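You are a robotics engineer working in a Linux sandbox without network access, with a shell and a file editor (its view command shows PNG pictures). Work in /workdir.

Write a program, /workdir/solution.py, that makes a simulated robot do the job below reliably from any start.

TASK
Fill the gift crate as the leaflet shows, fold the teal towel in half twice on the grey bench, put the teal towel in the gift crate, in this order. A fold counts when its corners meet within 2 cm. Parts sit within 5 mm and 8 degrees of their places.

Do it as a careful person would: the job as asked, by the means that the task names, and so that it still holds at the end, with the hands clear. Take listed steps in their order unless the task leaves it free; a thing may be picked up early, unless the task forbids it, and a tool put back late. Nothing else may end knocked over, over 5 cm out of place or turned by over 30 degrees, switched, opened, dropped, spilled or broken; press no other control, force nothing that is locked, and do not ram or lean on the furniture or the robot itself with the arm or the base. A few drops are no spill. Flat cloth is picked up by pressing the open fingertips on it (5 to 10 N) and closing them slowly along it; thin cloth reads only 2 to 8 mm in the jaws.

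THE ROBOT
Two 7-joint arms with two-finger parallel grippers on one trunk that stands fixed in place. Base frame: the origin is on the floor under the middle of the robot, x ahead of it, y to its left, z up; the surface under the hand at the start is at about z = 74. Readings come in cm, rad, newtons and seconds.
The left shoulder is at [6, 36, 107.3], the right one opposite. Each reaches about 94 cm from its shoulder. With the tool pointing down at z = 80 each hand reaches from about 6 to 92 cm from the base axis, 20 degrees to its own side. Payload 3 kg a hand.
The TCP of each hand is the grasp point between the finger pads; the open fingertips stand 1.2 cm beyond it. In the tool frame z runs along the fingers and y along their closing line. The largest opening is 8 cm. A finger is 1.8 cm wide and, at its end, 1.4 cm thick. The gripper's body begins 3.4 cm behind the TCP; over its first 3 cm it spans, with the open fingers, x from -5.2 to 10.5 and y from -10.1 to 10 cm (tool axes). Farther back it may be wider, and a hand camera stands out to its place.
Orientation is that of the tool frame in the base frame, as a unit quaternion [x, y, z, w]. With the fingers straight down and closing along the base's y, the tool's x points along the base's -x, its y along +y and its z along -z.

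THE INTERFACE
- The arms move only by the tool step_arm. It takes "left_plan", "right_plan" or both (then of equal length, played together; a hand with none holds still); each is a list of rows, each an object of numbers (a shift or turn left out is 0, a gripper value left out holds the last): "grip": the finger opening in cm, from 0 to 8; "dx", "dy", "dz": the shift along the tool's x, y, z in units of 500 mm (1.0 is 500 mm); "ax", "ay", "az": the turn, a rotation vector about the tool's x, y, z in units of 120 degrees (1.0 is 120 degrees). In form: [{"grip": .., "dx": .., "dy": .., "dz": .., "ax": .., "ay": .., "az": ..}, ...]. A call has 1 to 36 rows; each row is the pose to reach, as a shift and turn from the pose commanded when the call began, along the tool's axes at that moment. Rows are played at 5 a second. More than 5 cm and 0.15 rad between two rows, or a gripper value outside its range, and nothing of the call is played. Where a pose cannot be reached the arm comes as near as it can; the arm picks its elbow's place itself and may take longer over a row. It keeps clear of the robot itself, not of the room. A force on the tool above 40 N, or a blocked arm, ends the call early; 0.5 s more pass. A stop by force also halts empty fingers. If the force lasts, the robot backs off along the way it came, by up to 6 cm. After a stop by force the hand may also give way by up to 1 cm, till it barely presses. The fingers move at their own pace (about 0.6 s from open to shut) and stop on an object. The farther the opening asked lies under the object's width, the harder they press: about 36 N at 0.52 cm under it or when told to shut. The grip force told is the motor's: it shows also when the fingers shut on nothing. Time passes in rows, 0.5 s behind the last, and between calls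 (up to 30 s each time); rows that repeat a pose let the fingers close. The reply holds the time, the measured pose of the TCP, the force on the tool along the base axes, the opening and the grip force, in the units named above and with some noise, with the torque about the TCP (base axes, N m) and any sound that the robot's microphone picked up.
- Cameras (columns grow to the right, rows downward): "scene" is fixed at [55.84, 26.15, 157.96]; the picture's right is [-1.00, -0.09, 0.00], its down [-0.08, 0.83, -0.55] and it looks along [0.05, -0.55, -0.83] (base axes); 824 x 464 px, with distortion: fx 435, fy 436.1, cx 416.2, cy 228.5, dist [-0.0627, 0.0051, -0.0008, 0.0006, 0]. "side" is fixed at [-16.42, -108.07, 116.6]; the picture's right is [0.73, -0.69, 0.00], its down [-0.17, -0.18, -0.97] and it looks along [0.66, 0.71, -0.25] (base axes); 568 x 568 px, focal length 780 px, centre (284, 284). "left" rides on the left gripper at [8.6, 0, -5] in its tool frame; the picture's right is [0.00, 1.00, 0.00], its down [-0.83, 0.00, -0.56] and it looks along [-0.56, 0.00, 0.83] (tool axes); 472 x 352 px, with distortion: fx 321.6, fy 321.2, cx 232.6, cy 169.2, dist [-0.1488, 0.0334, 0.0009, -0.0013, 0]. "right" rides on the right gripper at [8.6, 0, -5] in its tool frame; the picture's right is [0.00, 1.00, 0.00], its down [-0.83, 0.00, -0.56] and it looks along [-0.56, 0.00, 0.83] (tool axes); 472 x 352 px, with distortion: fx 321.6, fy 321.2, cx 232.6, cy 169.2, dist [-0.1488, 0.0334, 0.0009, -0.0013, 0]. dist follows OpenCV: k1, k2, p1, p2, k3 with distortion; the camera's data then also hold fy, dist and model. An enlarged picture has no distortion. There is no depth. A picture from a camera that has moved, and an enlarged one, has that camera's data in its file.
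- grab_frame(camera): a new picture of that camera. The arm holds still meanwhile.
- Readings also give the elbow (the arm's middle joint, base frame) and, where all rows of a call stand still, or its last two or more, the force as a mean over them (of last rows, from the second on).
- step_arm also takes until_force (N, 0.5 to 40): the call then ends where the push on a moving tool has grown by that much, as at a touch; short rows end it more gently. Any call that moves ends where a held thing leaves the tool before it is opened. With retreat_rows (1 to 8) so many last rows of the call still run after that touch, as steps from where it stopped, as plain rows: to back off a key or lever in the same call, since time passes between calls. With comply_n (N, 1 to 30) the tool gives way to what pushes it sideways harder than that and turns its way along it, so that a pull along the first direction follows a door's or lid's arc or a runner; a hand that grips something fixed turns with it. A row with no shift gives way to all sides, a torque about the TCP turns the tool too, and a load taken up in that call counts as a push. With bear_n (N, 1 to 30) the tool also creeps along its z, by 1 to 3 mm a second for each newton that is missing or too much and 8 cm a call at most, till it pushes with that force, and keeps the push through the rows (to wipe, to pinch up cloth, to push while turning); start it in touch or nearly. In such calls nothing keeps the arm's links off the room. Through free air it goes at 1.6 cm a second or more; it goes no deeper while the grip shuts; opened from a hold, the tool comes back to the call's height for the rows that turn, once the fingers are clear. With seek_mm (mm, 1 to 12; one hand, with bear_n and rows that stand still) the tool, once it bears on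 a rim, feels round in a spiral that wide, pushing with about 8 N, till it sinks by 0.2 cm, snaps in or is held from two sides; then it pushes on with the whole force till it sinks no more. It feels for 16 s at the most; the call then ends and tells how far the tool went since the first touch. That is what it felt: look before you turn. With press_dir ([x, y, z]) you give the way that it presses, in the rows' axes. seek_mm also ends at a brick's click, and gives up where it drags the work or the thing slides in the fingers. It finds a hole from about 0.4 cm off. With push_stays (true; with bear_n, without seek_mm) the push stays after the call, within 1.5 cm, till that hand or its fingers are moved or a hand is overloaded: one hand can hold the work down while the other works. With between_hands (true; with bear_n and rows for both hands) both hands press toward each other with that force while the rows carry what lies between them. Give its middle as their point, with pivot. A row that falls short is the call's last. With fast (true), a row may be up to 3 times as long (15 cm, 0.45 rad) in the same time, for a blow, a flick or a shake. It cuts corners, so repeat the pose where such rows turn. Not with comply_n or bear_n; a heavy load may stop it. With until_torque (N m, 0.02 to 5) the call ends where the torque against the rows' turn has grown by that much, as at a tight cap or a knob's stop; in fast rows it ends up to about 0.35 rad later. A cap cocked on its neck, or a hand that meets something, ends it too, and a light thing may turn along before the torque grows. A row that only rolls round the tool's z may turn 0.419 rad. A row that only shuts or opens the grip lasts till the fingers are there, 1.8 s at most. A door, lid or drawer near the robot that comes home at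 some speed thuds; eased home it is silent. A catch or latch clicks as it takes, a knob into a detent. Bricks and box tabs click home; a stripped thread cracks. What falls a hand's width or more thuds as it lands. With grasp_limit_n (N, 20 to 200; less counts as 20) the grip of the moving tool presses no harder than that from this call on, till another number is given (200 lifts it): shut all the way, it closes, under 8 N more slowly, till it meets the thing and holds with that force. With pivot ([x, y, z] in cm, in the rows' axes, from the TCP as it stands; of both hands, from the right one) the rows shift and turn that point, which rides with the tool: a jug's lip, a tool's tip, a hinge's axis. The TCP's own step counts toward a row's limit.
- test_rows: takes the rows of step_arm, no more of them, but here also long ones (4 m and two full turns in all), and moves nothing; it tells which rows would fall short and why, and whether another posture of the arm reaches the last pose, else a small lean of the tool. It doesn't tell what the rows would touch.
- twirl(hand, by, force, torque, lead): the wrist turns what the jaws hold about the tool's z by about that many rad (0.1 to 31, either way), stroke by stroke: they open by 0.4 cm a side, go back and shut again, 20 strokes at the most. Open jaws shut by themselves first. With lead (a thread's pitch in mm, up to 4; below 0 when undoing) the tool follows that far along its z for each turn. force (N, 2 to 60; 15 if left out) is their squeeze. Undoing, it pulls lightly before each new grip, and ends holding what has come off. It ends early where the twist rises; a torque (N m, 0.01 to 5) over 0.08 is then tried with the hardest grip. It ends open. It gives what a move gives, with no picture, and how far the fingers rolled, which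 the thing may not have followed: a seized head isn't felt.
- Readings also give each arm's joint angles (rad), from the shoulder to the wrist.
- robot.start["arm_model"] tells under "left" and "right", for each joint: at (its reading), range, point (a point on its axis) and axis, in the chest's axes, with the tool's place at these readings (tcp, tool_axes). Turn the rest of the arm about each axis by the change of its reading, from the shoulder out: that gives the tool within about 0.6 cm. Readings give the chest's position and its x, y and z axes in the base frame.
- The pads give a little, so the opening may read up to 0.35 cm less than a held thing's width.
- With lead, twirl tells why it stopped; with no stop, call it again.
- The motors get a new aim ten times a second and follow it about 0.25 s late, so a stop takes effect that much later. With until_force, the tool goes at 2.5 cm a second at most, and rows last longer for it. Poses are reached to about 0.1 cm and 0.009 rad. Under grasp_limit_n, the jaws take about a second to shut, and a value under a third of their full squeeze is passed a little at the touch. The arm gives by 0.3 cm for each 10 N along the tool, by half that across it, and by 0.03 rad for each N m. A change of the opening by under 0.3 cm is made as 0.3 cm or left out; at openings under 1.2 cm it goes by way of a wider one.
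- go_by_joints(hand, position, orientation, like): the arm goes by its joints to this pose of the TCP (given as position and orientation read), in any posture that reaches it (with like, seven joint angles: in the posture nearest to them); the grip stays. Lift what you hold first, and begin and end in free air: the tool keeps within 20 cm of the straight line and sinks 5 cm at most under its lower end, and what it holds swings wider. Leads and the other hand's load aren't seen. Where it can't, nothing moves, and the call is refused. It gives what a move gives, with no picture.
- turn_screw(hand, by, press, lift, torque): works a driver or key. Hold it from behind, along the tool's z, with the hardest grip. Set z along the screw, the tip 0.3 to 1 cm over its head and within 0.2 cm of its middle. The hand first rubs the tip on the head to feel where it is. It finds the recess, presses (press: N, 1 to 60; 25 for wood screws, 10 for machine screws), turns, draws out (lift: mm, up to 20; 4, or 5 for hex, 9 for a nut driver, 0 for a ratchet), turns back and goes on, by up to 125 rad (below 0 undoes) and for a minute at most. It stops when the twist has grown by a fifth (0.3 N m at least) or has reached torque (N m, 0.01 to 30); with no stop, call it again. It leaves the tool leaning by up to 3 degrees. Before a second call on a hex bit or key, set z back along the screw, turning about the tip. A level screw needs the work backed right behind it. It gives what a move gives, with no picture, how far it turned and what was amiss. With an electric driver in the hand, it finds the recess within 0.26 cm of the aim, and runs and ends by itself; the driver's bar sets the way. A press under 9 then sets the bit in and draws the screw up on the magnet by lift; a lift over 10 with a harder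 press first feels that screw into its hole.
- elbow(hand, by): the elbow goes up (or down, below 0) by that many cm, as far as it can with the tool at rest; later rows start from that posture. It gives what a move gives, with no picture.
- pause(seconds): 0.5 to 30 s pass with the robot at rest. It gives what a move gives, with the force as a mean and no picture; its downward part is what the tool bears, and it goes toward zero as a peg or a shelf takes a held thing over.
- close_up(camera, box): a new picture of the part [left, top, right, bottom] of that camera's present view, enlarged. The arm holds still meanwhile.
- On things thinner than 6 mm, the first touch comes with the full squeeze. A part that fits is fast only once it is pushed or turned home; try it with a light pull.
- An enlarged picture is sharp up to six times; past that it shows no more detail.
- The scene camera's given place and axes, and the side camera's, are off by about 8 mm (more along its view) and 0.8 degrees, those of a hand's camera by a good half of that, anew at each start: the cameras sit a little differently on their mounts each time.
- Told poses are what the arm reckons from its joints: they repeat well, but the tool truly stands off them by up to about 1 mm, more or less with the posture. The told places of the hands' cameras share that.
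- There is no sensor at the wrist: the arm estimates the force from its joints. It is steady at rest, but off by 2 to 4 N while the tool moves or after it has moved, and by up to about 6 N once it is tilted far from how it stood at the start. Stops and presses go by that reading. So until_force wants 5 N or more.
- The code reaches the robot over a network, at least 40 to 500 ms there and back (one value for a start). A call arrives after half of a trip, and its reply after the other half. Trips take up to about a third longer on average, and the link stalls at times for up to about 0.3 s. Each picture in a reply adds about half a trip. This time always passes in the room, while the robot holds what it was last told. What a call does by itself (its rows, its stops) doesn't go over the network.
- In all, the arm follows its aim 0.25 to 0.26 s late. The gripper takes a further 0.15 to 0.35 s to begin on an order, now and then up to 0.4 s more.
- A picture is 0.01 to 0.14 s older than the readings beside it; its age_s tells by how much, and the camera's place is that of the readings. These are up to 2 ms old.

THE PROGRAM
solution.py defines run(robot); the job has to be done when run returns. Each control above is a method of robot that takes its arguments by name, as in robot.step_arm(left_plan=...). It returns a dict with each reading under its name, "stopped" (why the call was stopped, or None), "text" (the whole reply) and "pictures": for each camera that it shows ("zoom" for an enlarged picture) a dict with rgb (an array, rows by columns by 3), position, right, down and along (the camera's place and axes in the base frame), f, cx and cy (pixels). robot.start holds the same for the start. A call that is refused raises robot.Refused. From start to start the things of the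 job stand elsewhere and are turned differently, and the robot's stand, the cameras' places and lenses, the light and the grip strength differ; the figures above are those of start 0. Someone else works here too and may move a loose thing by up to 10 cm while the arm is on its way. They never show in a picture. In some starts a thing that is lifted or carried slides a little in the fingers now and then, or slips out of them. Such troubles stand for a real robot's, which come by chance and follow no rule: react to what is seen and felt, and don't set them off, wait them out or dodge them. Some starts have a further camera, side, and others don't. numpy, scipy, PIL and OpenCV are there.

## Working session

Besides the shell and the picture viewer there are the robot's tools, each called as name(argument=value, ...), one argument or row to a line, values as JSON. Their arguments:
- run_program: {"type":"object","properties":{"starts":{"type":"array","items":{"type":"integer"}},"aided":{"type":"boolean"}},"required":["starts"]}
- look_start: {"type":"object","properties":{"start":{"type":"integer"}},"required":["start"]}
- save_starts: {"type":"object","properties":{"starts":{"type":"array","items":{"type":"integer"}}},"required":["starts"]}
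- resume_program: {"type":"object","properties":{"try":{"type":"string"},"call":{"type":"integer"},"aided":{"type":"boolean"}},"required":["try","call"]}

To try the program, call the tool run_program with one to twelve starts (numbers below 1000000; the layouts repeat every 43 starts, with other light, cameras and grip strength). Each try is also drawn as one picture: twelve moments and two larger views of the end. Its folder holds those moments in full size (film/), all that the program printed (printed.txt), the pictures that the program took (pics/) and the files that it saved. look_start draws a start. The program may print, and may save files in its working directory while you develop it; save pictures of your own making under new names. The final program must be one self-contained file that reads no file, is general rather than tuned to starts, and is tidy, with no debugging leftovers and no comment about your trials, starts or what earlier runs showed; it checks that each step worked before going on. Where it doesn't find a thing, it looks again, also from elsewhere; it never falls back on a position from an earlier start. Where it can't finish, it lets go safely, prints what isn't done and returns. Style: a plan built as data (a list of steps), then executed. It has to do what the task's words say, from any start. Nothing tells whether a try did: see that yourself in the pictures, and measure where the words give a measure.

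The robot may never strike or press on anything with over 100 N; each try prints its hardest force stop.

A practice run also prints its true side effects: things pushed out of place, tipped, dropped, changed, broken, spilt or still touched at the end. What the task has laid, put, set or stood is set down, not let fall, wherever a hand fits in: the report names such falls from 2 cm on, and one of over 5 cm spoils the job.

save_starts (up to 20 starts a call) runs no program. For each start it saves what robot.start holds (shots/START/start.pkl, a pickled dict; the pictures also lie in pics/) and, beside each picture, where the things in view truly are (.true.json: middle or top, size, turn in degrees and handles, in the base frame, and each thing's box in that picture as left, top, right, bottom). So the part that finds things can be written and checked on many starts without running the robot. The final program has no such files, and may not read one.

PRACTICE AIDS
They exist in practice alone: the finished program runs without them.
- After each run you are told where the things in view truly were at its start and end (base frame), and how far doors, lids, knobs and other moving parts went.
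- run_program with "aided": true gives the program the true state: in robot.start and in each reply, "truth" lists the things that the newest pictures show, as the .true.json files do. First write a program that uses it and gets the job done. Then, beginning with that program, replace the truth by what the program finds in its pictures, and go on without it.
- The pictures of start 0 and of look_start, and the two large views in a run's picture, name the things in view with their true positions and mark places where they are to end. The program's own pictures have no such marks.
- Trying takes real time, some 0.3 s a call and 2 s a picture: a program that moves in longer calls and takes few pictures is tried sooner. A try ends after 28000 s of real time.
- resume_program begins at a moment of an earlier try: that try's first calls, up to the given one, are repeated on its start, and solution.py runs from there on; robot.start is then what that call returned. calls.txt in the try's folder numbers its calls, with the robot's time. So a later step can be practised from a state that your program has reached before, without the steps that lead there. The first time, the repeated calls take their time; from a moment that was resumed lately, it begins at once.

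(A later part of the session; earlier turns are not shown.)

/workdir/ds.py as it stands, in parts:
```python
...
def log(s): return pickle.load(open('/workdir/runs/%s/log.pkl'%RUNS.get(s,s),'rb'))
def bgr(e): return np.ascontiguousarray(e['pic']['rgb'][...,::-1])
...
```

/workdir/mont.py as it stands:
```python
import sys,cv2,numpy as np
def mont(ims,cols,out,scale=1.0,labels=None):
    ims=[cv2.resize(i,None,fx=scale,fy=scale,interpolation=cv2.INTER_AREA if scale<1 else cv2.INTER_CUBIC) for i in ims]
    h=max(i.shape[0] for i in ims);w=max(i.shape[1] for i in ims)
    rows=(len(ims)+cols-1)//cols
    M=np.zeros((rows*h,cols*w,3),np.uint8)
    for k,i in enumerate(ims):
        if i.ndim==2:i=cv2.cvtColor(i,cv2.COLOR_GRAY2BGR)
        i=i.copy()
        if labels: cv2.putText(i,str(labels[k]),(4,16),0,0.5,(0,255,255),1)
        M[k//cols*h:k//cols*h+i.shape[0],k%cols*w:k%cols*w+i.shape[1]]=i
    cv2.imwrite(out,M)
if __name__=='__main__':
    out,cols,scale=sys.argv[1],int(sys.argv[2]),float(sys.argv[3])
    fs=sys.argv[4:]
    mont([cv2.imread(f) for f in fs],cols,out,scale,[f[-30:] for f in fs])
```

```bash
cd /workdir && cat src/c_arms.py && cat src/d_pack.py
```

```text
# ---------------------------------------------------------------- the arms

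ROW_SHIFT, ROW_TURN, MOST_ROWS = 4.0, 0.13, 36
WRIST_RANGE = 145.0
SAFE_Z = BENCH_Z + 17.0                     # an empty hand clears everything from here up


def azimuth(hand, position):
    return bearing(np.asarray(position)[:2] - SHOULDER[hand][:2])


def lean_and_yaw(hand, frame):
    """The tool's lean as a rotation vector, and its yaw on the side that the wrist can turn to."""
    axis = np.cross(-UP, frame[:3, 2])
    lean = unit(axis) * np.arctan2(length(axis), -frame[2, 2])
    middle = azimuth(hand, frame[:3, 3])
    return lean, middle + wrap(yaw_of(spin(-lean) @ frame[:3, :3] @ FINGERS_DOWN) - middle)


def spare_reach(hand, frame):
    """How much farther the arm could stretch at this pose; below 0 it cannot get there."""
    fingers = frame[:3, 2]
    flange = frame[:3, 3] - 20.7 * fingers - SHOULDER[hand]
    along = flange @ fingers
    if abs(lean_and_yaw(hand, frame)[1] - azimuth(hand, frame[:3, 3])) > WRIST_RANGE:
        return -10.0
    return 71.9 - float(np.hypot(along, length(flange - along * fingers) - 8.8))


def viewpoint(hand, target, distance, turn=0.0, pitches=(-20, -10, 0, 10, 20, 30)):
    """A tool pose from which the hand's camera sees the target, as steeply as the reach allows."""
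    for pitch in pitches:
        axes = tool_axes(azimuth(hand, target) + turn, pitch)
        frame = pose(target - axes @ (unit([-0.48, 0, 0.88]) * distance + LENS), axes)
        if spare_reach(hand, frame) > 2.5:
            break
    return at_height(frame, max(frame[2, 3], SAFE_Z + 3))


class Arms:
    """Moves the hands along lists of (pose, opening) and keeps the newest readings."""

    def __init__(self, robot):
        self.robot, self.readings = robot, dict(robot.start)

    def call(self, control, **arguments):
        reply = getattr(self.robot, control)(**arguments)
        self.readings.update(reply)
        return reply

    def pose(self, hand):
        axes = Rotation.from_quat(self.readings[hand + "_orientation"]).as_matrix()
        return pose(self.readings[hand + "_position"], axes)

    def width(self, hand):
        return self.readings[hand + "_width"]

    def force(self, hand):
        return np.array(self.readings[hand + "_wrist_force"])

    @staticmethod
    def rows(start, path):
        rows = []
        for frame, opening in path:
            step = invert(start) @ frame
            numbers = np.r_[step[:3, 3] / 50, spin_vector(step[:3, :3]) / np.radians(120)]
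            row = dict(zip(("dx", "dy", "dz", "ax", "ay", "az"), numbers.tolist()))
            if opening is not None:
                row["grip"] = float(np.clip(opening, 0, 8))
            rows.append(row)
        return rows

    def paths(self, goals, opening=None, shift=ROW_SHIFT, turn=ROW_TURN):
        """Cuts the hands' equally long lists of goals into short rows that run in step."""
        paths = {hand: [] for hand in goals}
        for leg in range(len(next(iter(goals.values())))):
            ends, count = {}, 1
            for hand, frames in goals.items():
                pair = frames[leg - 1] if leg else self.pose(hand), frames[leg]
                a, b = ends[hand] = [np.hstack([f[:3, 3], *lean_and_yaw(hand, f)]) for f in pair]
                swing = np.hypot(length(b[3:6] - a[3:6]), np.radians(b[6] - a[6]))
                count = max(count, int(np.ceil(max(length(b[:3] - a[:3]) / shift, swing / turn))))
            for hand, (a, b) in ends.items():
                for x in np.linspace(a, b, count + 1)[1:]:
                    paths[hand].append((pose(x[:3], spin(x[3:6]) @ tool_axes(x[6])), opening))
        return paths

    def play(self, paths, starts=None, **options):
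        """Returns None if all rows were played, else why not."""
        starts = starts or {hand: self.pose(hand) for hand in paths}
        for first in range(0, len(next(iter(paths.values()))), MOST_ROWS):
            part = {hand: path[first:first + MOST_ROWS] for hand, path in paths.items()}
            plans = {hand + "_plan": self.rows(starts[hand], path) for hand, path in part.items()}
            reply = self.call("step_arm", **plans, **options)
            if reply["stopped"] or "out of reach" in reply["text"]:
                return reply["stopped"] or "out of reach"
            starts = {hand: path[-1][0] for hand, path in part.items()}
        return None

    def move(self, hand, *frames, opening=None, shift=ROW_SHIFT, **options):
        return self.play(self.paths({hand: frames}, opening, shift), **options)

    def can_reach(self, goals):
        paths = self.paths(goals, shift=40.0, turn=1.2)
        reply = self.robot.test_rows(**{hand + "_plan": self.rows(self.pose(hand), path)
                                        for hand, path in paths.items()})
        return not any("fall short" in key for key in reply)

    def route(self, hand, goal, z=SAFE_Z, start=None):
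        """Up, across and down."""
        start = self.pose(hand) if start is None else start
        rise = [at_height(start, z)] if start[2, 3] < z - 0.5 else []
        over = [at_height(goal, z)] if goal[2, 3] < z - 0.5 else []
        return rise + over + [goal]

    def travel(self, hand, goal, opening=None, z=SAFE_Z):
        """Takes the hand to a pose in free air; returns whether it got there."""
        if self.pose(hand)[2, 3] < z - 3:
            self.move(hand, at_height(self.pose(hand), z))
        if self.move(hand, *self.route(hand, goal, z), opening=opening) == "out of reach":
            try:
                self.call("go_by_joints", hand=hand, position=goal[:3, 3].tolist(),
                          orientation=Rotation.from_matrix(goal[:3, :3]).as_quat().tolist())
            except self.robot.Refused:
                return False
        return length(self.pose(hand)[:3, 3] - goal[:3, 3]) < 1.0

    def grip(self, hand, opening):
        self.play({hand: [(self.pose(hand), opening)]})

    def park(self, hand):
        goal = pose(SHOULDER[hand] + (29, 0, 2), tool_axes(0))
        if length(self.pose(hand)[:3, 3] - goal[:3, 3]) > 3:
            self.travel(hand, goal, 8)


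def other(hand):
    return HANDS[1 - HANDS.index(hand)]


# ---------------------------------------------------------------- filling the crate

Grasp = namedtuple("Grasp", "hand hold opening width pick_yaw seat_yaw drop cost")
LOOK_HEIGHT = 8.0                           # above the grasp, where the part is in mid picture
WANTED_CLEARANCE = 0.6
DROPS = (0.0, 0.4, 0.8, 1.15)               # where the fingers do not fit, the pocket guides the last bit


def holds_for(part):
    """Ways to hold an upright part: (tool pose in its frame, width, cost)."""
    top = part.solids[0]
    sides = [(0, top.half[1], 0.0)]
    if not part.round:
        thin = top.half[0] < 0.5
        sides = [(0, top.half[1], 0.0 if thin else 0.25), (180, top.half[1], 0.0 if thin else 0.25)]
        sides += [(yaw, top.half[0], 1.0 if thin else 0.0) for yaw in (-90, 90)]
    skin = hand_skin(8.0); skin = skin[skin[:, 2] <= -3.39]
    for (yaw, half, cost), depth, pitch in product(sides, (4.3, 3.7, 3.0, 2.4, 1.9, 1.5, 1.2), (-16,0,16,24,32)):
        overlap = depth
        if len(part.solids) > 1:
            if 1.6 < depth < 3.5:
                continue
            half, overlap = (1.6, depth - 1.5) if depth > 2 else (1.1, depth)
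        lowest = TIP * np.cos(np.radians(pitch)) + 0.5 * abs(np.sin(np.radians(pitch)))
        hold = pose(UP * (part.height - depth + lowest), tool_axes(yaw, pitch))
        if depth < part.height - 0.5 and part.at(np.eye(4)).distance(apply(hold, skin)).min() > 0.25:
            yield hold, 2 * half, cost + abs(pitch) / 60 + 0.5 * max(0, 3.0 - overlap) ** 2 + 0.15 * (4.3 - overlap)


def clearance(points, bodies):
    """Least distance from the bodies and the bench, for each set of points."""
    nearest = points[..., 2].min(-1) - BENCH_Z
    for body in bodies:
        nearest = np.minimum(nearest, body.distance(points).min(-1))
    return nearest


def best_yaw(hand, hold, skin, spot, yaws, bodies, rise):
    """The cheapest way to have the held part at spot: (cost, its yaw), or None."""
    options = []
    for yaw, cost in yaws:
        tool = standing(spot, spot[2], yaw) @ hold
        spare = min(spare_reach(hand, tool), spare_reach(hand, shifted(tool, UP * rise)))
        if spare > 0.6:
            twist = abs(lean_and_yaw(hand, tool)[1] - azimuth(hand, spot))
            options.append((cost + max(0, 2.0 - spare) / 3 + (twist / 150) ** 2, yaw, tool))
    if not options:
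        return None
    near = [b for b in bodies if b.distance(spot + UP * 5) < 16]
    gaps = clearance(np.array([apply(tool, skin) for _, _, tool in options]), near)
    ranked = [(cost + 4 * max(0, WANTED_CLEARANCE - gap), yaw)
              for (cost, yaw, _), gap in zip(options, gaps) if gap > 0.1]
    return min(ranked, default=None)


def rank_grasps(world, part, seat):
    """Grasps that clear the neighbours both where the part stands and where it goes, best first."""
    bodies, grasps = world.obstacles(part), []
    if part.round:
        pick_yaws = seat_yaws = [(yaw, 0.0) for yaw in range(-90, 91, 15)]
    else:
        pick_yaws, seat_yaws = [(yaw_of(part.pose), 0.0)], [(yaw_of(seat), 0.0), (yaw_of(seat) + 180, 2.5)]
    for hold, width, cost in sorted(holds_for(part), key=lambda option: option[2]):
        if sum(grasp.cost < cost for grasp in grasps) >= 1:
            break
        opening = min(8.0, width + 1.2)
        for hand in [world.packer]:
            pick = best_yaw(hand, hold, hand_skin(opening), part.pose[:3, 3], pick_yaws, bodies, 11.0)
            for drop in DROPS if pick else ():
                put = best_yaw(hand, hold, hand_skin(width + 0.7), seat[:3, 3] + UP * drop, seat_yaws, bodies, 9.0)
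                if put:
                    total = cost + pick[0] + put[0] + 1.5 * drop + 1.5 * (hand != world.packer)
                    grasps.append(Grasp(hand, hold, opening, width, pick[1], put[1], drop, total))
                    if put[0] < 0.7:
                        break
    return sorted(grasps, key=lambda grasp: grasp.cost)
```

```bash
cd /workdir && cat dev/aid1.py && cat ds.py && cat t_cal.py t_s.py && cat mp.py && ls runs dev
```

```text
import pickle,time
NAMES={'gift card':'gift card','hand cream jar':'hand cream jar','lotion bottle':'small lotion bottle','body wash bottle':'small body wash bottle','shampoo bottle':'small shampoo bottle','nail brush carton':'nail brush carton','scent roller':'scent roller','lip balm':'lip balm','soap carton':'guest soap carton','gift crate':'gift crate','holder':'toiletries holder'}
class W:
    def __init__(s,robot):
        s.arms=Arms(robot); s.log=[]; s.T={}; s.parts={n:Body(n,p.solids) for n,p in PARTS.items()}; s.crate=make_crate(); s.holder=make_holder(); s.take(robot.start)
    def take(s,r):
        for t in r.get('truth') or []:
            if 'top' not in t: s.T[t['name']]=t
        for b in [*s.parts.values(),s.crate,s.holder]:
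            t=s.T.get(NAMES[b.name])
            if t: b.pose=standing(t['centre'],t['foot_top_z'][0],t['yaw']+90)
    def look(s,c,tag,box=None):
        r=s.arms.call('grab_frame',camera=c) if box is None else s.arms.call('close_up',camera=c,box=box); s.take(r)
        s.log.append(dict(cam=c,tag=tag,pic=list(r['pictures'].values())[0],truth=r.get('truth'),T=dict(s.T),tool=s.arms.pose(c) if c in HANDS else None,w=s.arms.width(c) if c in HANDS else None,t=s.arms.readings['time']))
    def obstacles(s,part):
        h=s.holder.pose; back=max(16,apply(invert(h),apply(s.crate.pose,[[17.3,0,0],[-17.3,0,0]]))[:,0].max())+2.5
        wall=Body('leaflet',[box((0,5),(-40,50),(0,33),'bench')],h@pose([back,0,0],about('y',36)))
        return [b for b in [*s.parts.values(),s.crate,s.holder,wall] if b is not part]
def run(robot):
    w=W(robot); A=w.arms
    try: go(w,A,robot)
    finally: pickle.dump(w.log,open('log.pkl','wb'))
def go(w,A,robot):
    A.travel('left',pose([44,22,114],tool_axes(0,-8)),8); A.travel('right',pose([44,-22,114],tool_axes(0,-8)),8); w.look('left','first'); w.look('right','first')
    w.look('scene','scene'); c=w.crate.pose[:3,3]+UP*3
    hc=apply(w.crate.pose,[0,-22*np.sign(np.cos(np.radians(yaw_of(w.crate.pose)-bearing(c)))),4])
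    h=w.packer=min(HANDS,key=lambda h:length((c+hc)/2-SHOULDER[h]))
    A.park(other(h))
    for t in (-65,0,65): A.travel(h,viewpoint(h,c,38,t),8); w.look(h,'cal')
    for t in (35,-35): A.travel(h,viewpoint(h,hc,42,t),8); w.look(h,'survey')
    for n,part in w.parts.items():
        for attempt in range(3):
            seat=w.crate.pose@pose(PARTS[n].seat); t0=time.process_time(); G=rank_grasps(w,part,seat)
            if not G: print(n,'no grasp'); break
            g=G[0]; h=g.hand; p0=part.pose[:3,3].copy()
            pick=standing(p0,p0[2],g.pick_yaw)@g.hold
            if not A.travel(h,shifted(pick,UP*LOOK_HEIGHT),g.opening): print('travel failed')
            w.look(h,'hover '+n)
            if length(part.pose[:3,3]-p0)>0.5: print(n,'moved',part.pose[:3,3]-p0,A.readings['time']); continue
            pick=standing(part.pose[:3,3],part.pose[2,3],g.pick_yaw)@g.hold
            r=A.move(h,shifted(pick,UP*3.5)); r=r or A.move(h,pick,shift=1,until_force=10); r and print(n,'down',r[:60])
            A.grip(h,0); wd=A.width(h); w.look(h,'held '+n)
            if abs(wd-g.width)>0.5: print(n,'missed',wd); A.grip(h,g.opening); A.move(h,shifted(pick,UP*8)); w.look(h,'missed'); continue
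            z=BENCH_Z+(12.5 if n=='gift card' else 10.8)+g.hold[2,3]
            put=standing(seat[:3,3],seat[2,3],g.seat_yaw)@g.hold; rim=2.2 if n=='gift card' else 2.0
            r=A.move(h,shifted(pick,UP*4),shift=1.5) or A.move(h,*A.route(h,shifted(put,UP*(rim+2.5)),z),shift=3)
            w.look(h,'over '+n)
            if r: print(n,'carry d%.1f'%(part.height-g.hold[2,3]+1.2),r[:30],A.width(h),A.readings['time'],A.pose(h)[:3,3].round()); A.move(h,at_height(A.pose(h),100),opening=8); w.look(h,'lost '+n); [(A.travel(h,viewpoint(h,np.array(w.T[NAMES[n]]['centre']),30,t),8),w.look(h,'lostv '+n)) for t in (-60,0,60)]; t=w.T[NAMES[n]]; print('  ',t['centre'],t['tilt']); break
            off=apply(invert(A.pose(h)),w.T[NAMES[n]]['centre'])-apply(invert(g.hold),UP*part.height/2); tl=w.T[NAMES[n]]['tilt']
            seat=w.crate.pose@pose(PARTS[n].seat); put=standing(seat[:3,3],seat[2,3],g.seat_yaw)@g.hold
            A.move(h,shifted(put,UP*(rim+.6))); r=A.move(h,shifted(put,UP*(g.drop or -.8)),shift=.5,until_force=8); dz=A.pose(h)[2,3]-put[2,3]-g.drop
            if dz>0.5:
                rr=A.call('step_arm',**{h+'_plan':[{}]*3},bear_n=10,seek_mm=4,press_dir=(-UP@A.pose(h)[:3,:3]).tolist()); print('  seek',rr['stopped'],round(A.pose(h)[2,3]-put[2,3],2))
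            A.grip(h,g.width+.7); A.move(h,shifted(A.pose(h),UP*3),shifted(put,UP*9),shift=2); w.look(h,'after '+n)
            e=part.pose[:3,3]-apply(w.crate.pose,PARTS[n].seat)
            if length(e)>.3 or length(off)>.3 or tl>1 or abs(dz)>.3: print(n[:6],'y%d/%d p%d d%.1f c%.1f w%.2f'%(lean_and_yaw(h,pick)[1],lean_and_yaw(h,put)[1],np.degrees(length(lean_and_yaw(h,pick)[0])),part.height-g.hold[2,3]+1.2,g.cost,wd),'off',off.round(1),tl,'dr%.1f dz%.2f'%(g.drop,dz),(part.pose[:3,3]-apply(w.crate.pose,PARTS[n].seat)).round(1),'t%d'%A.readings['time'])
            break
    A.travel(h,viewpoint(h,c,38,0),8); w.look(h,'full'); A.park(h); return
    for t in (-50,50): A.travel(h,viewpoint(h,c,40,t),8); w.look(h,'cal2')
    t=w.T['teal towel']; A.travel(h,viewpoint(h,np.array(t['centre']),42),8); w.look(h,'towel'); A.park(h); w.look('scene','end')
import pickle,glob,numpy as np,cv2,sys
from mont import mont
RUNS={3:'025_start3',17:'025_start17',**{s:'026_start%d'%s for s in (0,11,18,23,29,33,36,42)}}
def log(s): return pickle.load(open('/workdir/runs/%s/log.pkl'%RUNS.get(s,s),'rb'))
def bgr(e): return np.ascontiguousarray(e['pic']['rgb'][...,::-1])
import importlib,solution as S
from solution import *
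NAMES={'gift card':'gift card','hand cream jar':'hand cream jar','lotion bottle':'small lotion bottle','body wash bottle':'small body wash bottle','shampoo bottle':'small shampoo bottle','nail brush carton':'nail brush carton','scent roller':'scent roller','lip balm':'lip balm','soap carton':'guest soap carton','gift crate':'gift crate','holder':'toiletries holder'}
def true_bodies(T):
    out={}
    for b in [*[Body(n,p.solids) for n,p in PARTS.items()],make_crate(),make_holder()]:
        t=T.get(NAMES[b.name])
        if t and t['tilt']<3: b.pose=standing(t['centre'],t['foot_top_z'][0],t['yaw']+90); out[b.name]=b
    return out
def views(L):
    cams={h:Camera() for h in HANDS}
    for e in L:
        if e['cam'] in HANDS: e['view']=View(e['pic'],cams[e['cam']],e['tool'],e['w'])
    return cams
def draw(v,bodies,match=0,sc=2,others=None):
    im=cv2.resize(np.ascontiguousarray(v.picture['rgb'][...,::-1]),None,fx=sc,fy=sc,interpolation=cv2.INTER_CUBIC)
    for b in bodies:
        O=[o for o in (others or bodies) if o.name!=b.name]
        if match:
            P,sl,mi,w=match_edges(v,b,O,match)
            if not len(P): continue
            Q=v.project(P+sl*(mi/(sl**2).sum(1))[:,None])
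            for q,ww in zip(Q,w): cv2.circle(im,tuple(np.round(((q+.5)*sc-.5)*8).astype(int)),8,(0,255,0) if ww>.15 else (0,0,255),-1,cv2.LINE_AA,3)
        else: P=visible_edges(v,b,O)[0]
        for q in v.project(P): cv2.circle(im,tuple(np.round(((q+.5)*sc-.5)*8).astype(int)),7,(255,255,0),-1,cv2.LINE_AA,3)
    return im
from ds import *
import time
np.set_printoptions(suppress=True,precision=2,linewidth=150)
ims=[]
for s in RUNS:
    L=log(s); cams=views(L); E=[e for e in L if e['tag']=='cal']; h=E[0]['cam']; B=true_bodies(E[-1]['T']); c=B['gift crate']; t=c.pose.copy()
    V=[e['view'] for e in L if e['cam']==h and e['tag'] in('first','cal','survey')]
    c.pose=shifted(c.pose,[.7,-.7,0]); t0=time.time()
    q=align(c,V,[],freedom(c.pose),(2,1,.5,.25,.25),cams[h])
    print(s,h,'%.2f'%q,c.pose[:3,3]-t[:3,3],'%.1f'%wrap(yaw_of(c.pose)-yaw_of(t)),cams[h].mount*[1,1,1,57.3,57.3,57.3],'%.1fs'%(time.time()-t0))
    errs=[]
    for e in L:
        if e['tag'].startswith('hover') and e['cam']==h:
            B=true_bodies(e['T']); n=e['tag'][6:]; b=B[n]; t=b.pose.copy(); b.pose=shifted(t,[.3,-.3,0]); q=align(b,[e['view']],[o for o in B.values() if o is not b],freedom(t))
            errs.append('%s %.2f %s'%(n[:4],q,(b.pose[:2,3]-t[:2,3])))
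    print('   ',' '.join(errs))
    if s==11: ims=[draw(L[i]['view'],list(true_bodies(L[i]['T']).values()),.3) for i in (4,6,18,22)]
mont(ims,2,'v/a.png')
from ds import *
import time
np.set_printoptions(suppress=True,precision=2,linewidth=150)
print({n:len(skin_of(n)[0]) for n in [*PARTS,'gift crate']})
for s in RUNS:
    L=log(s); cams=views(L); E=[e for e in L if e['tag']=='cal']; h=E[0]['cam']; B=true_bodies(L[7]['T']); tc=B['gift crate'].pose
    c=make_crate(); t0=time.time()
    R=search(c,[L[0]['view'],L[1]['view']],[],lambda o,r:1,[0.],False)
    print(s,'crate %.1fs'%(time.time()-t0),[(round(sc),round(length(p[:3,3]-tc[:3,3]),1),round(wrap(yaw_of(p)-yaw_of(tc)))) for p,sc in R])
    c.pose=R[0][0]
    V=[e['view'] for e in L if e['cam']==h and e['tag'] in('first','cal','survey')]
    q=align(c,V,[],freedom(c.pose),(2,1,.5,.25,.25),cams[h])
    V=[L[6]['view'],L[7]['view']]; found=[c]; out=[]
    for n in sorted(PARTS,key=lambda n:{"lotion bottle":2,"body wash bottle":1}.get(n,0)):
        b=Body(n,PARTS[n].solids); t0=time.time()
        def rng(o,r):
            p=o+r*((74-o[2])/np.minimum(r[:,2:],-1e-3)); p=apply(invert(c.pose),p); return np.hypot(p[:,0],p[:,1])<48
        R=search(b,V,found,rng,[0.,.4],False)
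        if not R: out.append(n[:4]+' none'); continue
        b.pose=R[0][0]; e0=length((b.pose-B[n].pose)[:2,3]); q=align(b,V,found,freedom(b.pose,lift=.3),(.6,.3,.2)); found.append(b)
        out.append('%s %d %.1f>%.1f,%.1f q%.1f'%(n[:4],R[0][1],e0,length((b.pose-B[n].pose)[:2,3]),(b.pose-B[n].pose)[2,3],q))
    print('   ',' | '.join(out),'%.1fs'%(time.time()-t0))
import sys,glob,cv2,os
from mont import mont
# mp.py [run prefix or -] cols height indices...
run=sorted(glob.glob('/workdir/runs/*'))[-1] if sys.argv[1]=='-' else glob.glob('/workdir/runs/'+sys.argv[1]+'*')[0]
cols,H=int(sys.argv[2]),int(sys.argv[3])
fs=sorted(glob.glob(run+'/pics/*.png'),key=lambda f:(int(os.path.basename(f).split('_')[0]),f))
fs=[f for f in fs if not os.path.basename(f).startswith('000_')]
sel=[]
for a in sys.argv[4:] or [':']:
    sel+= eval('fs[%s]'%a) if ':' in a else [fs[int(a)]]
ims=[]
for f in sel:
    i=cv2.imread(f); s=min(H/i.shape[0],H*1.35/i.shape[1]); ims.append(cv2.resize(i,None,fx=s,fy=s,interpolation=cv2.INTER_AREA))
mont(ims,cols,'/workdir/v/a.png',1,[os.path.basename(f)[:-4] for f in sel]); print(run,len(fs))
dev:
aid1.py
e1.py
e10.py
e11.py
e12.py
e13.py
e14.py
e15.py
e16.py
e17.py
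e18.py
e2.py
e3.py
e4.py
e5.py
e6.py
e7.py
e8.py
e9.py
t1.py
x0.py
x1.py

runs:
004_start1
005_start1
006_start1
007_start1
008_start11
009_start1
010_start11
011_start11
012_start11
013_start11
014_start11
015_start11
016_start11
017_start11
018_start11
019_start11
020_start11
021_start3
022_start3
023_start17
023_start3
024_start3
025_start17
025_start3
026_start0
026_start11
026_start18
026_start23
026_start29
026_start33
026_start36
026_start42
028_start0
028_start11
028_start33
028_start36
028_start42
```

```bash
cd /workdir && cat dev/x0.py dev/x1.py && cat dev/e11.py dev/e13.py dev/e16.py
```

```text
import numpy as np, pickle, cv2, time
from scipy.spatial.transform import Rotation as Rot, Slerp
DOWN=np.diag([-1.,1,-1])
def rz(a): return Rot.from_euler('z',a,degrees=True).as_matrix()
def ry(a): return Rot.from_euler('y',a,degrees=True).as_matrix()
def rx(a): return Rot.from_euler('x',a,degrees=True).as_matrix()
def ori(yaw=0,pitch=0,roll=0):
    # pitch>0: fingers point away from the camera side (forward)
    return rz(yaw)@ry(-pitch)@rx(roll)@DOWN
class B:
    def __init__(s,robot):
        s.r=robot; s.st=dict(robot.start); s.log=[]; s.t0=time.time()
    def upd(s,r):
        s.st.update({k:v for k,v in r.items()}); return r
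    def pose(s,h): return np.array(s.st[h+'_position']),Rot.from_quat(s.st[h+'_orientation']).as_matrix()
    def path(s,h,wps,step,astep=0.13):
        p,R=s.pose(h); out=[]
        for w in wps:
            q=np.array(w[0],float); Q=R if w[1] is None else w[1]
            rv=Rot.from_matrix(R.T@Q).as_rotvec()
            n=int(max(1,np.ceil(np.linalg.norm(q-p)/step),np.ceil(np.linalg.norm(rv)/astep)))
            for i in range(1,n+1): out.append((p+(q-p)*i/n,R@Rot.from_rotvec(rv*i/n).as_matrix(),w[2] if len(w)>2 else None))
            p,R=q,Q
        return out
    def rows(s,h,ps,base=None):
        p,R=base or s.pose(h); rows=[]
        for q,Q,g in ps:
            d=R.T@(q-p)/50; a=Rot.from_matrix(R.T@Q).as_rotvec()/np.radians(120)
            row=dict(dx=d[0],dy=d[1],dz=d[2],ax=a[0],ay=a[1],az=a[2])
            if g is not None: row['grip']=g
            rows.append({k:float(v) for k,v in row.items()})
        return rows
    def play(s,P,**kw):
        n=max(len(v) for v in P.values())
        base={h:s.pose(h) for h in P}
        for i in range(0,n,36):
            a={}
            for h,v in P.items():
                v=v+[v[-1]]*(n-len(v)); ch=v[i:i+36]
                a[h+'_plan']=s.rows(h,ch,base[h]); base[h]=ch[-1][:2]
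            r=s.upd(s.r.step_arm(**a,**kw))
            extra=[l for l in r['text'].split('\n') if not l.startswith(('time','left_','right_','chest','left joints','right joints','stopped'))]
            if extra: print('  !!',extra)
            if r['stopped']:
                if 'as much' not in r['stopped']: print('STOP',r['stopped'][:150])
                break
        return r
    def go(s,h,*wps,step=4,**kw): return s.play({h:s.path(h,wps,step)},**kw)
    def grip(s,h,g,n=1,**kw):
        w=s.st[h+'_width']
        return s.upd(s.r.step_arm(**{h+'_plan':[{'grip':float(np.clip(w+(g-w)*(i+1)/n,0,8))} for i in range(n)]},**kw))
    def pic(s,c,box=None,tag=''):
        r=s.r.grab_frame(camera=c) if box is None else s.r.close_up(camera=c,box=[int(b) for b in box])
        p=list(r['pictures'].values())[0]; s.st['truth']=r.get('truth')
        s.log.append(dict(cam=c,tag=tag,pic=p,truth=r.get('truth'),st={k:v for k,v in s.st.items() if k not in('pictures','text','truth','arm_model')}))
        return p
    def T(s,n):
        for t in s.st.get('truth') or []:
            if t['name']==n and 'top' not in t: return t
    def say(s,h,tag=''):
        print(tag,h,'t',s.st['time'],'real %.0f'%(time.time()-s.t0),s.st[h+'_position'],'F',s.st[h+'_wrist_force'],'w',s.st[h+'_width'],s.st[h+'_finger_force'])
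    def tw(s,tag=''):
        t=s.T('teal towel'); print(tag,t and (t['own_corners'],t['lies_open'],t['top_z'])); return t
    def save(s): pickle.dump(s.log,open('log.pkl','wb'))
def proj(p,X):
    d=np.atleast_2d(X)-p['position']; z=d@p['along']; x=d@p['right']/z; y=d@p['down']/z
    if 'dist' in p:
        r2=x*x+y*y; k=1+p['dist'][0]*r2+p['dist'][1]*r2*r2; x=x*k; y=y*k
    return np.c_[p['cx']+p['f']*x,p['cy']+p['f']*y]
def yaw_of(d): return np.degrees(np.arctan2(d[1],d[0]))
def wrap(a,m=360): return (a+m/2)%m-m/2
def pinch(b,h,g,yaw,op=3.0,F=6,n=6,z0=78):
    o=ori(yaw)
    b.go(h,([g[0],g[1],84],o,op),([g[0],g[1],z0],o))
    b.go(h,([g[0],g[1],74.3],o),until_force=5,step=0.5)
    z=b.st[h+'_position'][2]
    r=b.upd(b.r.step_arm(**{h+'_plan':[{'grip':op}]*2+[{'grip':op-op*i/n} for i in range(1,n+1)]+[{'grip':0}]*2},bear_n=F))
    b.say(h,'pinch z%.2f'%z)
def top(b,x,y,h='left',z=108,tag='top'):
    p,_=b.pose(h)
    b.go(h,([p[0],p[1],max(p[2],88)],None),([x+2,y,z],ori(0,-20),8)); b.pic(h,tag=tag); return b.T('teal towel') if tag=='t' else b.tw(tag)
def both(b,L,R,step=3,**kw):
    # L,R: equal-length waypoint lists; synchronised
    P={'left':[],'right':[]}; cur={h:b.pose(h) for h in P}
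    for wl,wr in zip(L,R):
        n=1
        for h,w in (('left',wl),('right',wr)):
            p,Q=cur[h]; T=Q if w[1] is None else w[1]
            n=max(n,int(np.ceil(np.linalg.norm(np.array(w[0])-p)/step)),int(np.ceil(Rot.from_matrix(Q.T@T).magnitude()/0.13)))
        for h,w in (('left',wl),('right',wr)):
            p,Q=cur[h]; T=Q if w[1] is None else w[1]; q=np.array(w[0],float); rv=Rot.from_matrix(Q.T@T).as_rotvec()
            for i in range(1,n+1): P[h].append((p+(q-p)*i/n,Q@Rot.from_rotvec(rv*i/n).as_matrix(),w[2] if len(w)>2 else None))
            cur[h]=(q,T)
    return b.play(P,**kw)
def unit(v): return np.array(v)/np.linalg.norm(v)

RES=0.15
def ortho(p,c,half=30,z=74.3):
    a=np.arange(-half,half,RES); X,Y=np.meshgrid(c[0]+a,c[1]+a,indexing='ij')
    u=proj(p,np.c_[X.ravel(),Y.ravel(),np.full(X.size,z)]).astype(np.float32).reshape(*X.shape,2)
    return cv2.remap(p['rgb'],u[...,0],u[...,1],cv2.INTER_LINEAR),np.array(c[:2])-half
def outline(b,c):
    im,o=ortho(b.log[-1]['pic'],c); f=cv2.GaussianBlur(im,(0,0),1).astype(float)+3
    m=((np.log(f[...,1]/f[...,0])>0.4)&(np.log(f[...,2]/f[...,0])>0.4)).astype(np.uint8)
    cs=max(cv2.findContours(m,cv2.RETR_EXTERNAL,cv2.CHAIN_APPROX_NONE)[0],key=cv2.contourArea)
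    P=cv2.approxPolyDP(cs,0.7/RES,True)[:,0,::-1]*RES+o
    print('area',round(cv2.contourArea(cs)*RES**2),np.round(P,1).tolist())
    return P
def hang_lay(b,h,g,yaw,start,end,L,yend=None,op=4,z0=78):
    pinch(b,h,g,yaw,op=op,z0=z0)
    start=np.array(start,float); end=np.array(end,float); d=unit(end-start)
    o=ori(wrap(yaw_of(d),180) if yend is None else yend)
    b.go(h,([*g,82],None),([*(g+start)/2,100],None),([*start,76+L+4],o),step=3); b.upd(b.r.pause(seconds=1)); b.say(h); b.pic('scene'); b.tw('hang')
    b.go(h,([*(start+d*2),75+L],None),([*(start*.4+end*.6),86],None),([*(end-d*4),78.5],None),([*end,76.5],None),step=2)
    b.grip(h,3)

def stretch(b,mid,ax,w,z,OL=None,OR=None):
    mid=np.array(mid,float); ax=np.array(ax,float)
    def at(w): both(b,[([*(mid+ax*w/2),z],OL)]*3,[([*(mid-ax*w/2),z],OR)]*3); return (np.array(b.st['right_wrist_force'][:2])-b.st['left_wrist_force'][:2])@ax/2
    f0=at(w); L=[]
    while w<30:
        w+=1.2; f=at(w)-f0; L.append((round(w,1),round(float(f),1)))
        if f>3.5: break
    print('stretch',round(f0,1),L); w-=f/2.0-0.3; at(w); return w
def lay(b,mid,ax,w,d,L,travel):
    mid=np.array(mid,float); ax=np.array(ax,float); d=np.array(d,float)
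    pr=[(0,75+L+3),(1,75+L-1),(travel*.6,75+L*.38),(travel*.87,79),(travel,76.3)]
    both(b,[([*(mid+ax*w/2+d*s),z],None) for s,z in pr],[([*(mid-ax*w/2+d*s),z],None) for s,z in pr],step=2)
    b.tw('laid')
    b.upd(b.r.step_arm(left_plan=[{'grip':3}]*3,right_plan=[{'grip':3}]*3))
    pl,_=b.pose('left');pr,_=b.pose('right')
    both(b,[(pl+[0,0,14],None)],[(pr+[0,0,14],None)]); b.go('right',([45,-25,100],ori(0)))
def pinch2(b,gl,gr,OL,OR,op=5,F=9,n=8):
    both(b,[([*gl,86],OL,op),([*gl,77],OL),([*gl,75.9],OL)],[([*gr,86],OR,op),([*gr,77],OR),([*gr,75.9],OR)])
    rows=[{'grip':op}]*3+[{'grip':op-op*i/n} for i in range(1,n+1)]+[{'grip':0}]*2
    r=b.upd(b.r.step_arm(left_plan=rows,right_plan=rows,bear_n=F)); b.say('left');b.say('right')
def frame(b):
    t=b.T('teal towel'); top(b,t['centre'][0]+3,t['centre'][1],z=96,tag='t'); t=b.T('teal towel'); C=np.array(t['own_corners'])
    im,o=ortho(b.log[-1]['pic'],t['centre'],z=76); f=cv2.GaussianBlur(im,(0,0),1).astype(float)+3
    m=((np.log(f[...,1]/f[...,0])>0.4)&(np.log(f[...,2]/f[...,0])>0.4)).astype(np.uint8)
    cs=max(cv2.findContours(m,cv2.RETR_EXTERNAL,cv2.CHAIN_APPROX_NONE)[0],key=cv2.contourArea)
    Q=cv2.boxPoints(cv2.minAreaRect(cs))[:,::-1]*RES+o
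    i=np.argmin(np.linalg.norm(Q-C[3,:2],axis=1)); a,c=Q[(i+1)%4]-Q[i],Q[i-1]-Q[i]
    if a[0]*c[1]-a[1]*c[0]<0: a,c=c,a
    D=C[:,None,:2]-C[None,:,:2]
    print('  rel',np.round((C[:3,:2]-C[3,:2])@np.c_[unit(a),unit(c)],1).tolist(),'z',C[:,2],'max %.1f'%np.linalg.norm(D,axis=2).max(),'size',np.round([np.linalg.norm(a),np.linalg.norm(c)],1))
    return Q[i],a,c   # corner, toward spine, toward first fold

def scoop_poses(pin,out,zt,op,r0,r1,n=10,gend=0,yawref=0):
    yaw=yaw_of(out)-90; sg=1
    if abs(wrap(yaw-yawref))>95: yaw-=180; sg=-1
    yaw=wrap(yaw); P=[]
    for j in range(n+1):
        g=op+(gend-op)*j/n; R=ori(yaw,0,-sg*(r0+(r1-r0)*min(1,j/n*op/(op-1.5))))
        P.append((np.array([*pin,zt])-R@[0,-sg*max(g,1.0)/2,1.2],R,g))
    return P,yaw,sg
def scoop(b,h,pin,out,zt,op,r0,r1,F=9,n=12):
    P,yaw,sg=scoop_poses(pin,out,zt,op,r0,r1,n)
    p,o,_=P[0]
    b.go(h,(p+[0,0,9],o,op),(p+[0,0,2],o),(p+[0,0,.5],o))
    b.upd(b.r.step_arm(**{h+'_plan':[{'grip':op}]*4},bear_n=F)); b.say(h,'pressed'); b.pic(h)
    base=P[0][:2]
    b.upd(b.r.step_arm(**{h+'_plan':b.rows(h,P+[P[-1]]*2,base)},bear_n=F)); b.say(h,'shut'); b.pic(h)
    return P,yaw,sg
def run(robot):
    b=B(robot); x0=39; yc=13; b.pic('left'); t=b.tw(); C=np.array(t['own_corners'])[:,:2]
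    ax=unit(C[2]-C[3]); n=unit(C[2]+C[3]-C[0]-C[1])
    gl=C[1]+(n*2-ax*2.2); gr=C[0]+(n*2+ax*2.2)
    o=ori(yaw_of(-ax))
    b.go('left',([*gl,90],o)); b.go('right',([*gr,90],o))
    pinch2(b,gl,gr,o,o); b.pic('left'); t=b.tw('pinched'); C=np.array(t['own_corners'])[:,:2]
    el=C[2]-n*4.5-ax*2.2; er=C[3]-n*4.5+ax*2.2
    pr=[(0,78),(.15,82),(.5,86.5),(.8,83)]
    both(b,[([*(gl+(el-gl)*s),z],None) for s,z in pr],[([*(gr+(er-gr)*s),z],None) for s,z in pr],step=2); b.pic('left'); b.pic('right'); t=b.tw('mid'); C=np.array(t['own_corners'])[:,:2]
    el=C[2]-n*4.5-ax*2.2; er=C[3]-n*4.5+ax*2.2
    both(b,[([*(el-n),79],None),([*el,76.8],None)],[([*(er-n),79],None),([*er,76.8],None)],step=1.5); b.pic('left'); b.tw('down'); b.say('left'); b.say('right')
    rows=[{'grip':g} for g in (1,2,3,4,5,5)]
    b.upd(robot.step_arm(left_plan=rows,right_plan=rows)); b.pic('left'); b.tw('open')
    both(b,[([*el,80],None),([*el,90],None)],[([*er,80],None),([*er,90],None)],step=2); b.go('right',([45,-25,100],ori(0)))
    t=top(b,x0+22,yc,z=106); outline(b,[x0+18,yc]); b.pic('scene')
    C=np.array(t['own_corners'])[:,:2]; P=outline(b,[x0+18,yc])
    # second fold: left short edge onto the right one
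    ax=unit(C[2]-C[3]); n=np.array([ax[1],-ax[0]]); depth=((C[2]-P)@n).max(); print('depth',depth)
    g=(C[1]+C[2])/2-n*depth/2-ax*2; o=ori(yaw_of(n))
    b.go('left',([*g,86],o,5),([*g,77],o),([*g,76.4],o))
    b.upd(robot.step_arm(left_plan=[{'grip':5}]*3+[{'grip':5-5*j/8} for j in range(1,9)]+[{'grip':0}]*2,bear_n=9)); b.say('left'); b.pic('left'); t=b.tw('pinched2'); C=np.array(t['own_corners'])[:,:2]
    e=(C[0]+C[3])/2-n*depth/2+ax*4.5
    b.go('left',*[([*(g+(e-g)*s),z],None) for s,z in pr],step=2); b.pic('left'); t=b.tw('mid2'); b.pic('scene'); b.say('left')
    b.go('left',([*(e+ax),80],None),([*e,77.6],None),step=1.5); b.pic('left'); b.tw('down')
    b.upd(robot.step_arm(left_plan=rows)); b.go('left',([*e,88],None),step=2)
    t=top(b,x0+22,yc-7,z=96); b.pic('scene')
    b.save()
def run(robot):
    b=B(robot); x0=39; yc=13
    roll,op,ins=9,4.5,1.7
    t=top(b,x0+22,yc,z=106,tag='t'); C=np.array(t['own_corners'])[:,:2]
    ax=unit(C[2]-C[3]); n=np.array([ax[1],-ax[0]]); depth=13.4
    g=(C[1]+C[2])/2-n*(depth/2-1.0)-ax*ins; o=ori(yaw_of(n),0,-roll)
    b.go('left',([*g,86],o,op),([*g,77.5],o),([*g,76.5],o))
    b.upd(robot.step_arm(left_plan=[{'grip':op}]*3+[{'grip':op-op*j/8} for j in range(1,9)]+[{'grip':0}]*2,bear_n=9)); b.say('left',(roll,op,ins)); b.pic('left')
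    t=b.tw('pinched2'); C=np.array(t['own_corners'])[:,:2]
    e=(C[0]+C[3])/2-n*(depth/2-1.0)+ax*4.0
    pr=[(0,78),(.15,82.5),(.5,87.5),(.8,84)]
    b.go('left',*[([*(g+(e-g)*s),z],ori(yaw_of(n),0,20*s)) for s,z in pr],step=2); b.pic('left'); t=b.tw('mid2'); b.pic('scene',[380,60,600,200]); b.say('left')
    C=np.array(t['own_corners'])[:,:2];e=(C[0]+C[3])/2-n*(depth/2-1.0)+ax*4.0
    b.go('left',([*(e+ax),80.5],None),([*e,77.8],None),step=1.5); b.pic('left'); b.tw('down'); b.say('left')
    rows=[{'grip':g} for g in (1,2,3,4,5,5)]
    b.upd(robot.step_arm(left_plan=rows)); b.pic('left'); b.go('left',([*e,88],None),step=2)
    t=top(b,x0+22,yc-7,z=96); b.pic('scene',[380,60,600,200]); P=outline(b,[61,10]); C=np.array(t['own_corners'])[:,:2]
    s=((P-C[3])@ax).max(); print('len',s)
    op=6; g=C[3]+ax*(s-2.5)-n*depth/2; o=ori(yaw_of(n),0,-10)
    b.go('left',([*g,86],o,op),([*g,78.5],o),([*g,77.5],o))
    b.upd(robot.step_arm(left_plan=[{'grip':op}]*3+[{'grip':op-op*j/8} for j in range(1,9)]+[{'grip':0}]*2,bear_n=9)); b.say('left','spine'); b.pic('left'); b.tw()
    o=ori(yaw_of(n))
    b.go('left',([*(g-ax*2),82],o),([*(g-ax*8),96],o),step=2); b.pic('left'); b.pic('side');b.tw('hang'); b.say('left')
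    c=np.array([53.6,-19.5]); o=ori(0)
    b.go('left',([*(c+[0,-5]),96],o),step=3); b.tw('hang')
    b.go('left',([*(c+[0,-5]),88],o),([*(c+[0,-2]),83],o),([*(c+[0,2]),79.5],o),([*(c+[0,3.5]),78],o),step=1.5); b.pic('left'); b.tw('in'); b.say('left')
    b.upd(robot.step_arm(left_plan=rows)); b.go('left',([*(c+[0,3.5]),90],None),step=2)
    t=top(b,*c,z=96); b.pic('scene',[340,160,560,300])
def carry(b,pin,out,op,r0,r1):
    P,yaw,sg=scoop(b,'left',pin,out,75.5,op,r0,r1); b.tw('pinched'); b.pic('scene',[400,60,600,180])
    g=b.pose('left')[0][:2]; z=b.pose('left')[0][2]; o=P[-1][1]
    b.go('left',([*(g-out*1),81],o),([*(g-out*6),88],o),([*(g-out*11),94],o),step=2); b.upd(b.r.pause(seconds=1)); b.pic('scene',[400,20,620,160]); b.tw('hang')
    b.go('left',([*(g-out*11),88],None),([*(g-out*7),84],o),([*(g-out*2),80],o),([*(g),z+0.3],o),step=1.5); b.tw('down'); b.pic('scene',[400,60,600,180])
    b.upd(b.r.step_arm(left_plan=b.rows('left',P[::-1],P[-1][:2])))
def run(robot):
    b=B(robot); b.go('right',([40,-45,105],ori(0))); b.pic('left')
    for v in VAR:
        p,a,c=frame(b); ea,ec=unit(a),unit(c); print(v)
        if v[0]=='spine': carry(b,p+a+c/2-ea*v[1],ea,*v[2:])
        if v[0]=='side': carry(b,p+c+a/2-ec*v[1],ec,*v[2:])
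        if v[0]=='open': carry(b,p+a/2+ec*v[1],-ec,*v[2:])
        if v[0]=='end': carry(b,p+c/2+ea*v[1],-ea,*v[2:])
    frame(b)
VAR=[('end',4.5,6.0,10,18),('end',4.0,5.5,10,18)]
```

```bash
cd /workdir && python - <<'E'
from ds import *
L=log('028_start36')
print([(i,e['tag']) for i,e in enumerate(L)])
idx=[4,6,7]+[i for i,e in enumerate(L) if e['tag'].startswith('lostv')][:6]
mont([bgr(L[i]) for i in idx],3,'v/a.png',1,[L[i]['tag'] for i in idx])
E
```

```text
[(0, 'first'), (1, 'first'), (2, 'scene'), (3, 'cal'), (4, 'cal'), (5, 'cal'), (6, 'survey'), (7, 'survey'), (8, 'hover gift card'), (9, 'held gift card'), (10, 'over gift card'), (11, 'after gift card'), (12, 'hover hand cream jar'), (13, 'held hand cream jar'), (14, 'over hand cream jar'), (15, 'lost hand cream jar'), (16, 'lostv hand cream jar'), (17, 'lostv hand cream jar'), (18, 'lostv hand cream jar'), (19, 'hover lotion bottle'), (20, 'held lotion bottle'), (21, 'over lotion bottle'), (22, 'after lotion bottle'), (23, 'hover body wash bottle'), (24, 'held body wash bottle'), (25, 'over body wash bottle'), (26, 'after body wash bottle'), (27, 'hover shampoo bottle'), (28, 'held shampoo bottle'), (29, 'over shampoo bottle'), (30, 'after shampoo bottle'), (31, 'hover nail brush carton'), (32, 'held nail brush carton'), (33, 'over nail brush carton'), (34, 'after nail brush carton'), (35, 'hover lip balm'), (36, 'held lip balm'), (37, 'over lip balm'), (38, 'after lip balm'), (39, 'hover scent roller'), (40, 'held scent roller'), (41, 'over scent roller'), (42, 'after scent roller'), (43, 'hover soap carton'), (44, 'held soap carton'), (45, 'over soap carton'), (46, 'lost soap carton'), (47, 'lostv soap carton'), (48, 'lostv soap carton'), (49, 'lostv soap carton'), (50, 'full')]
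```

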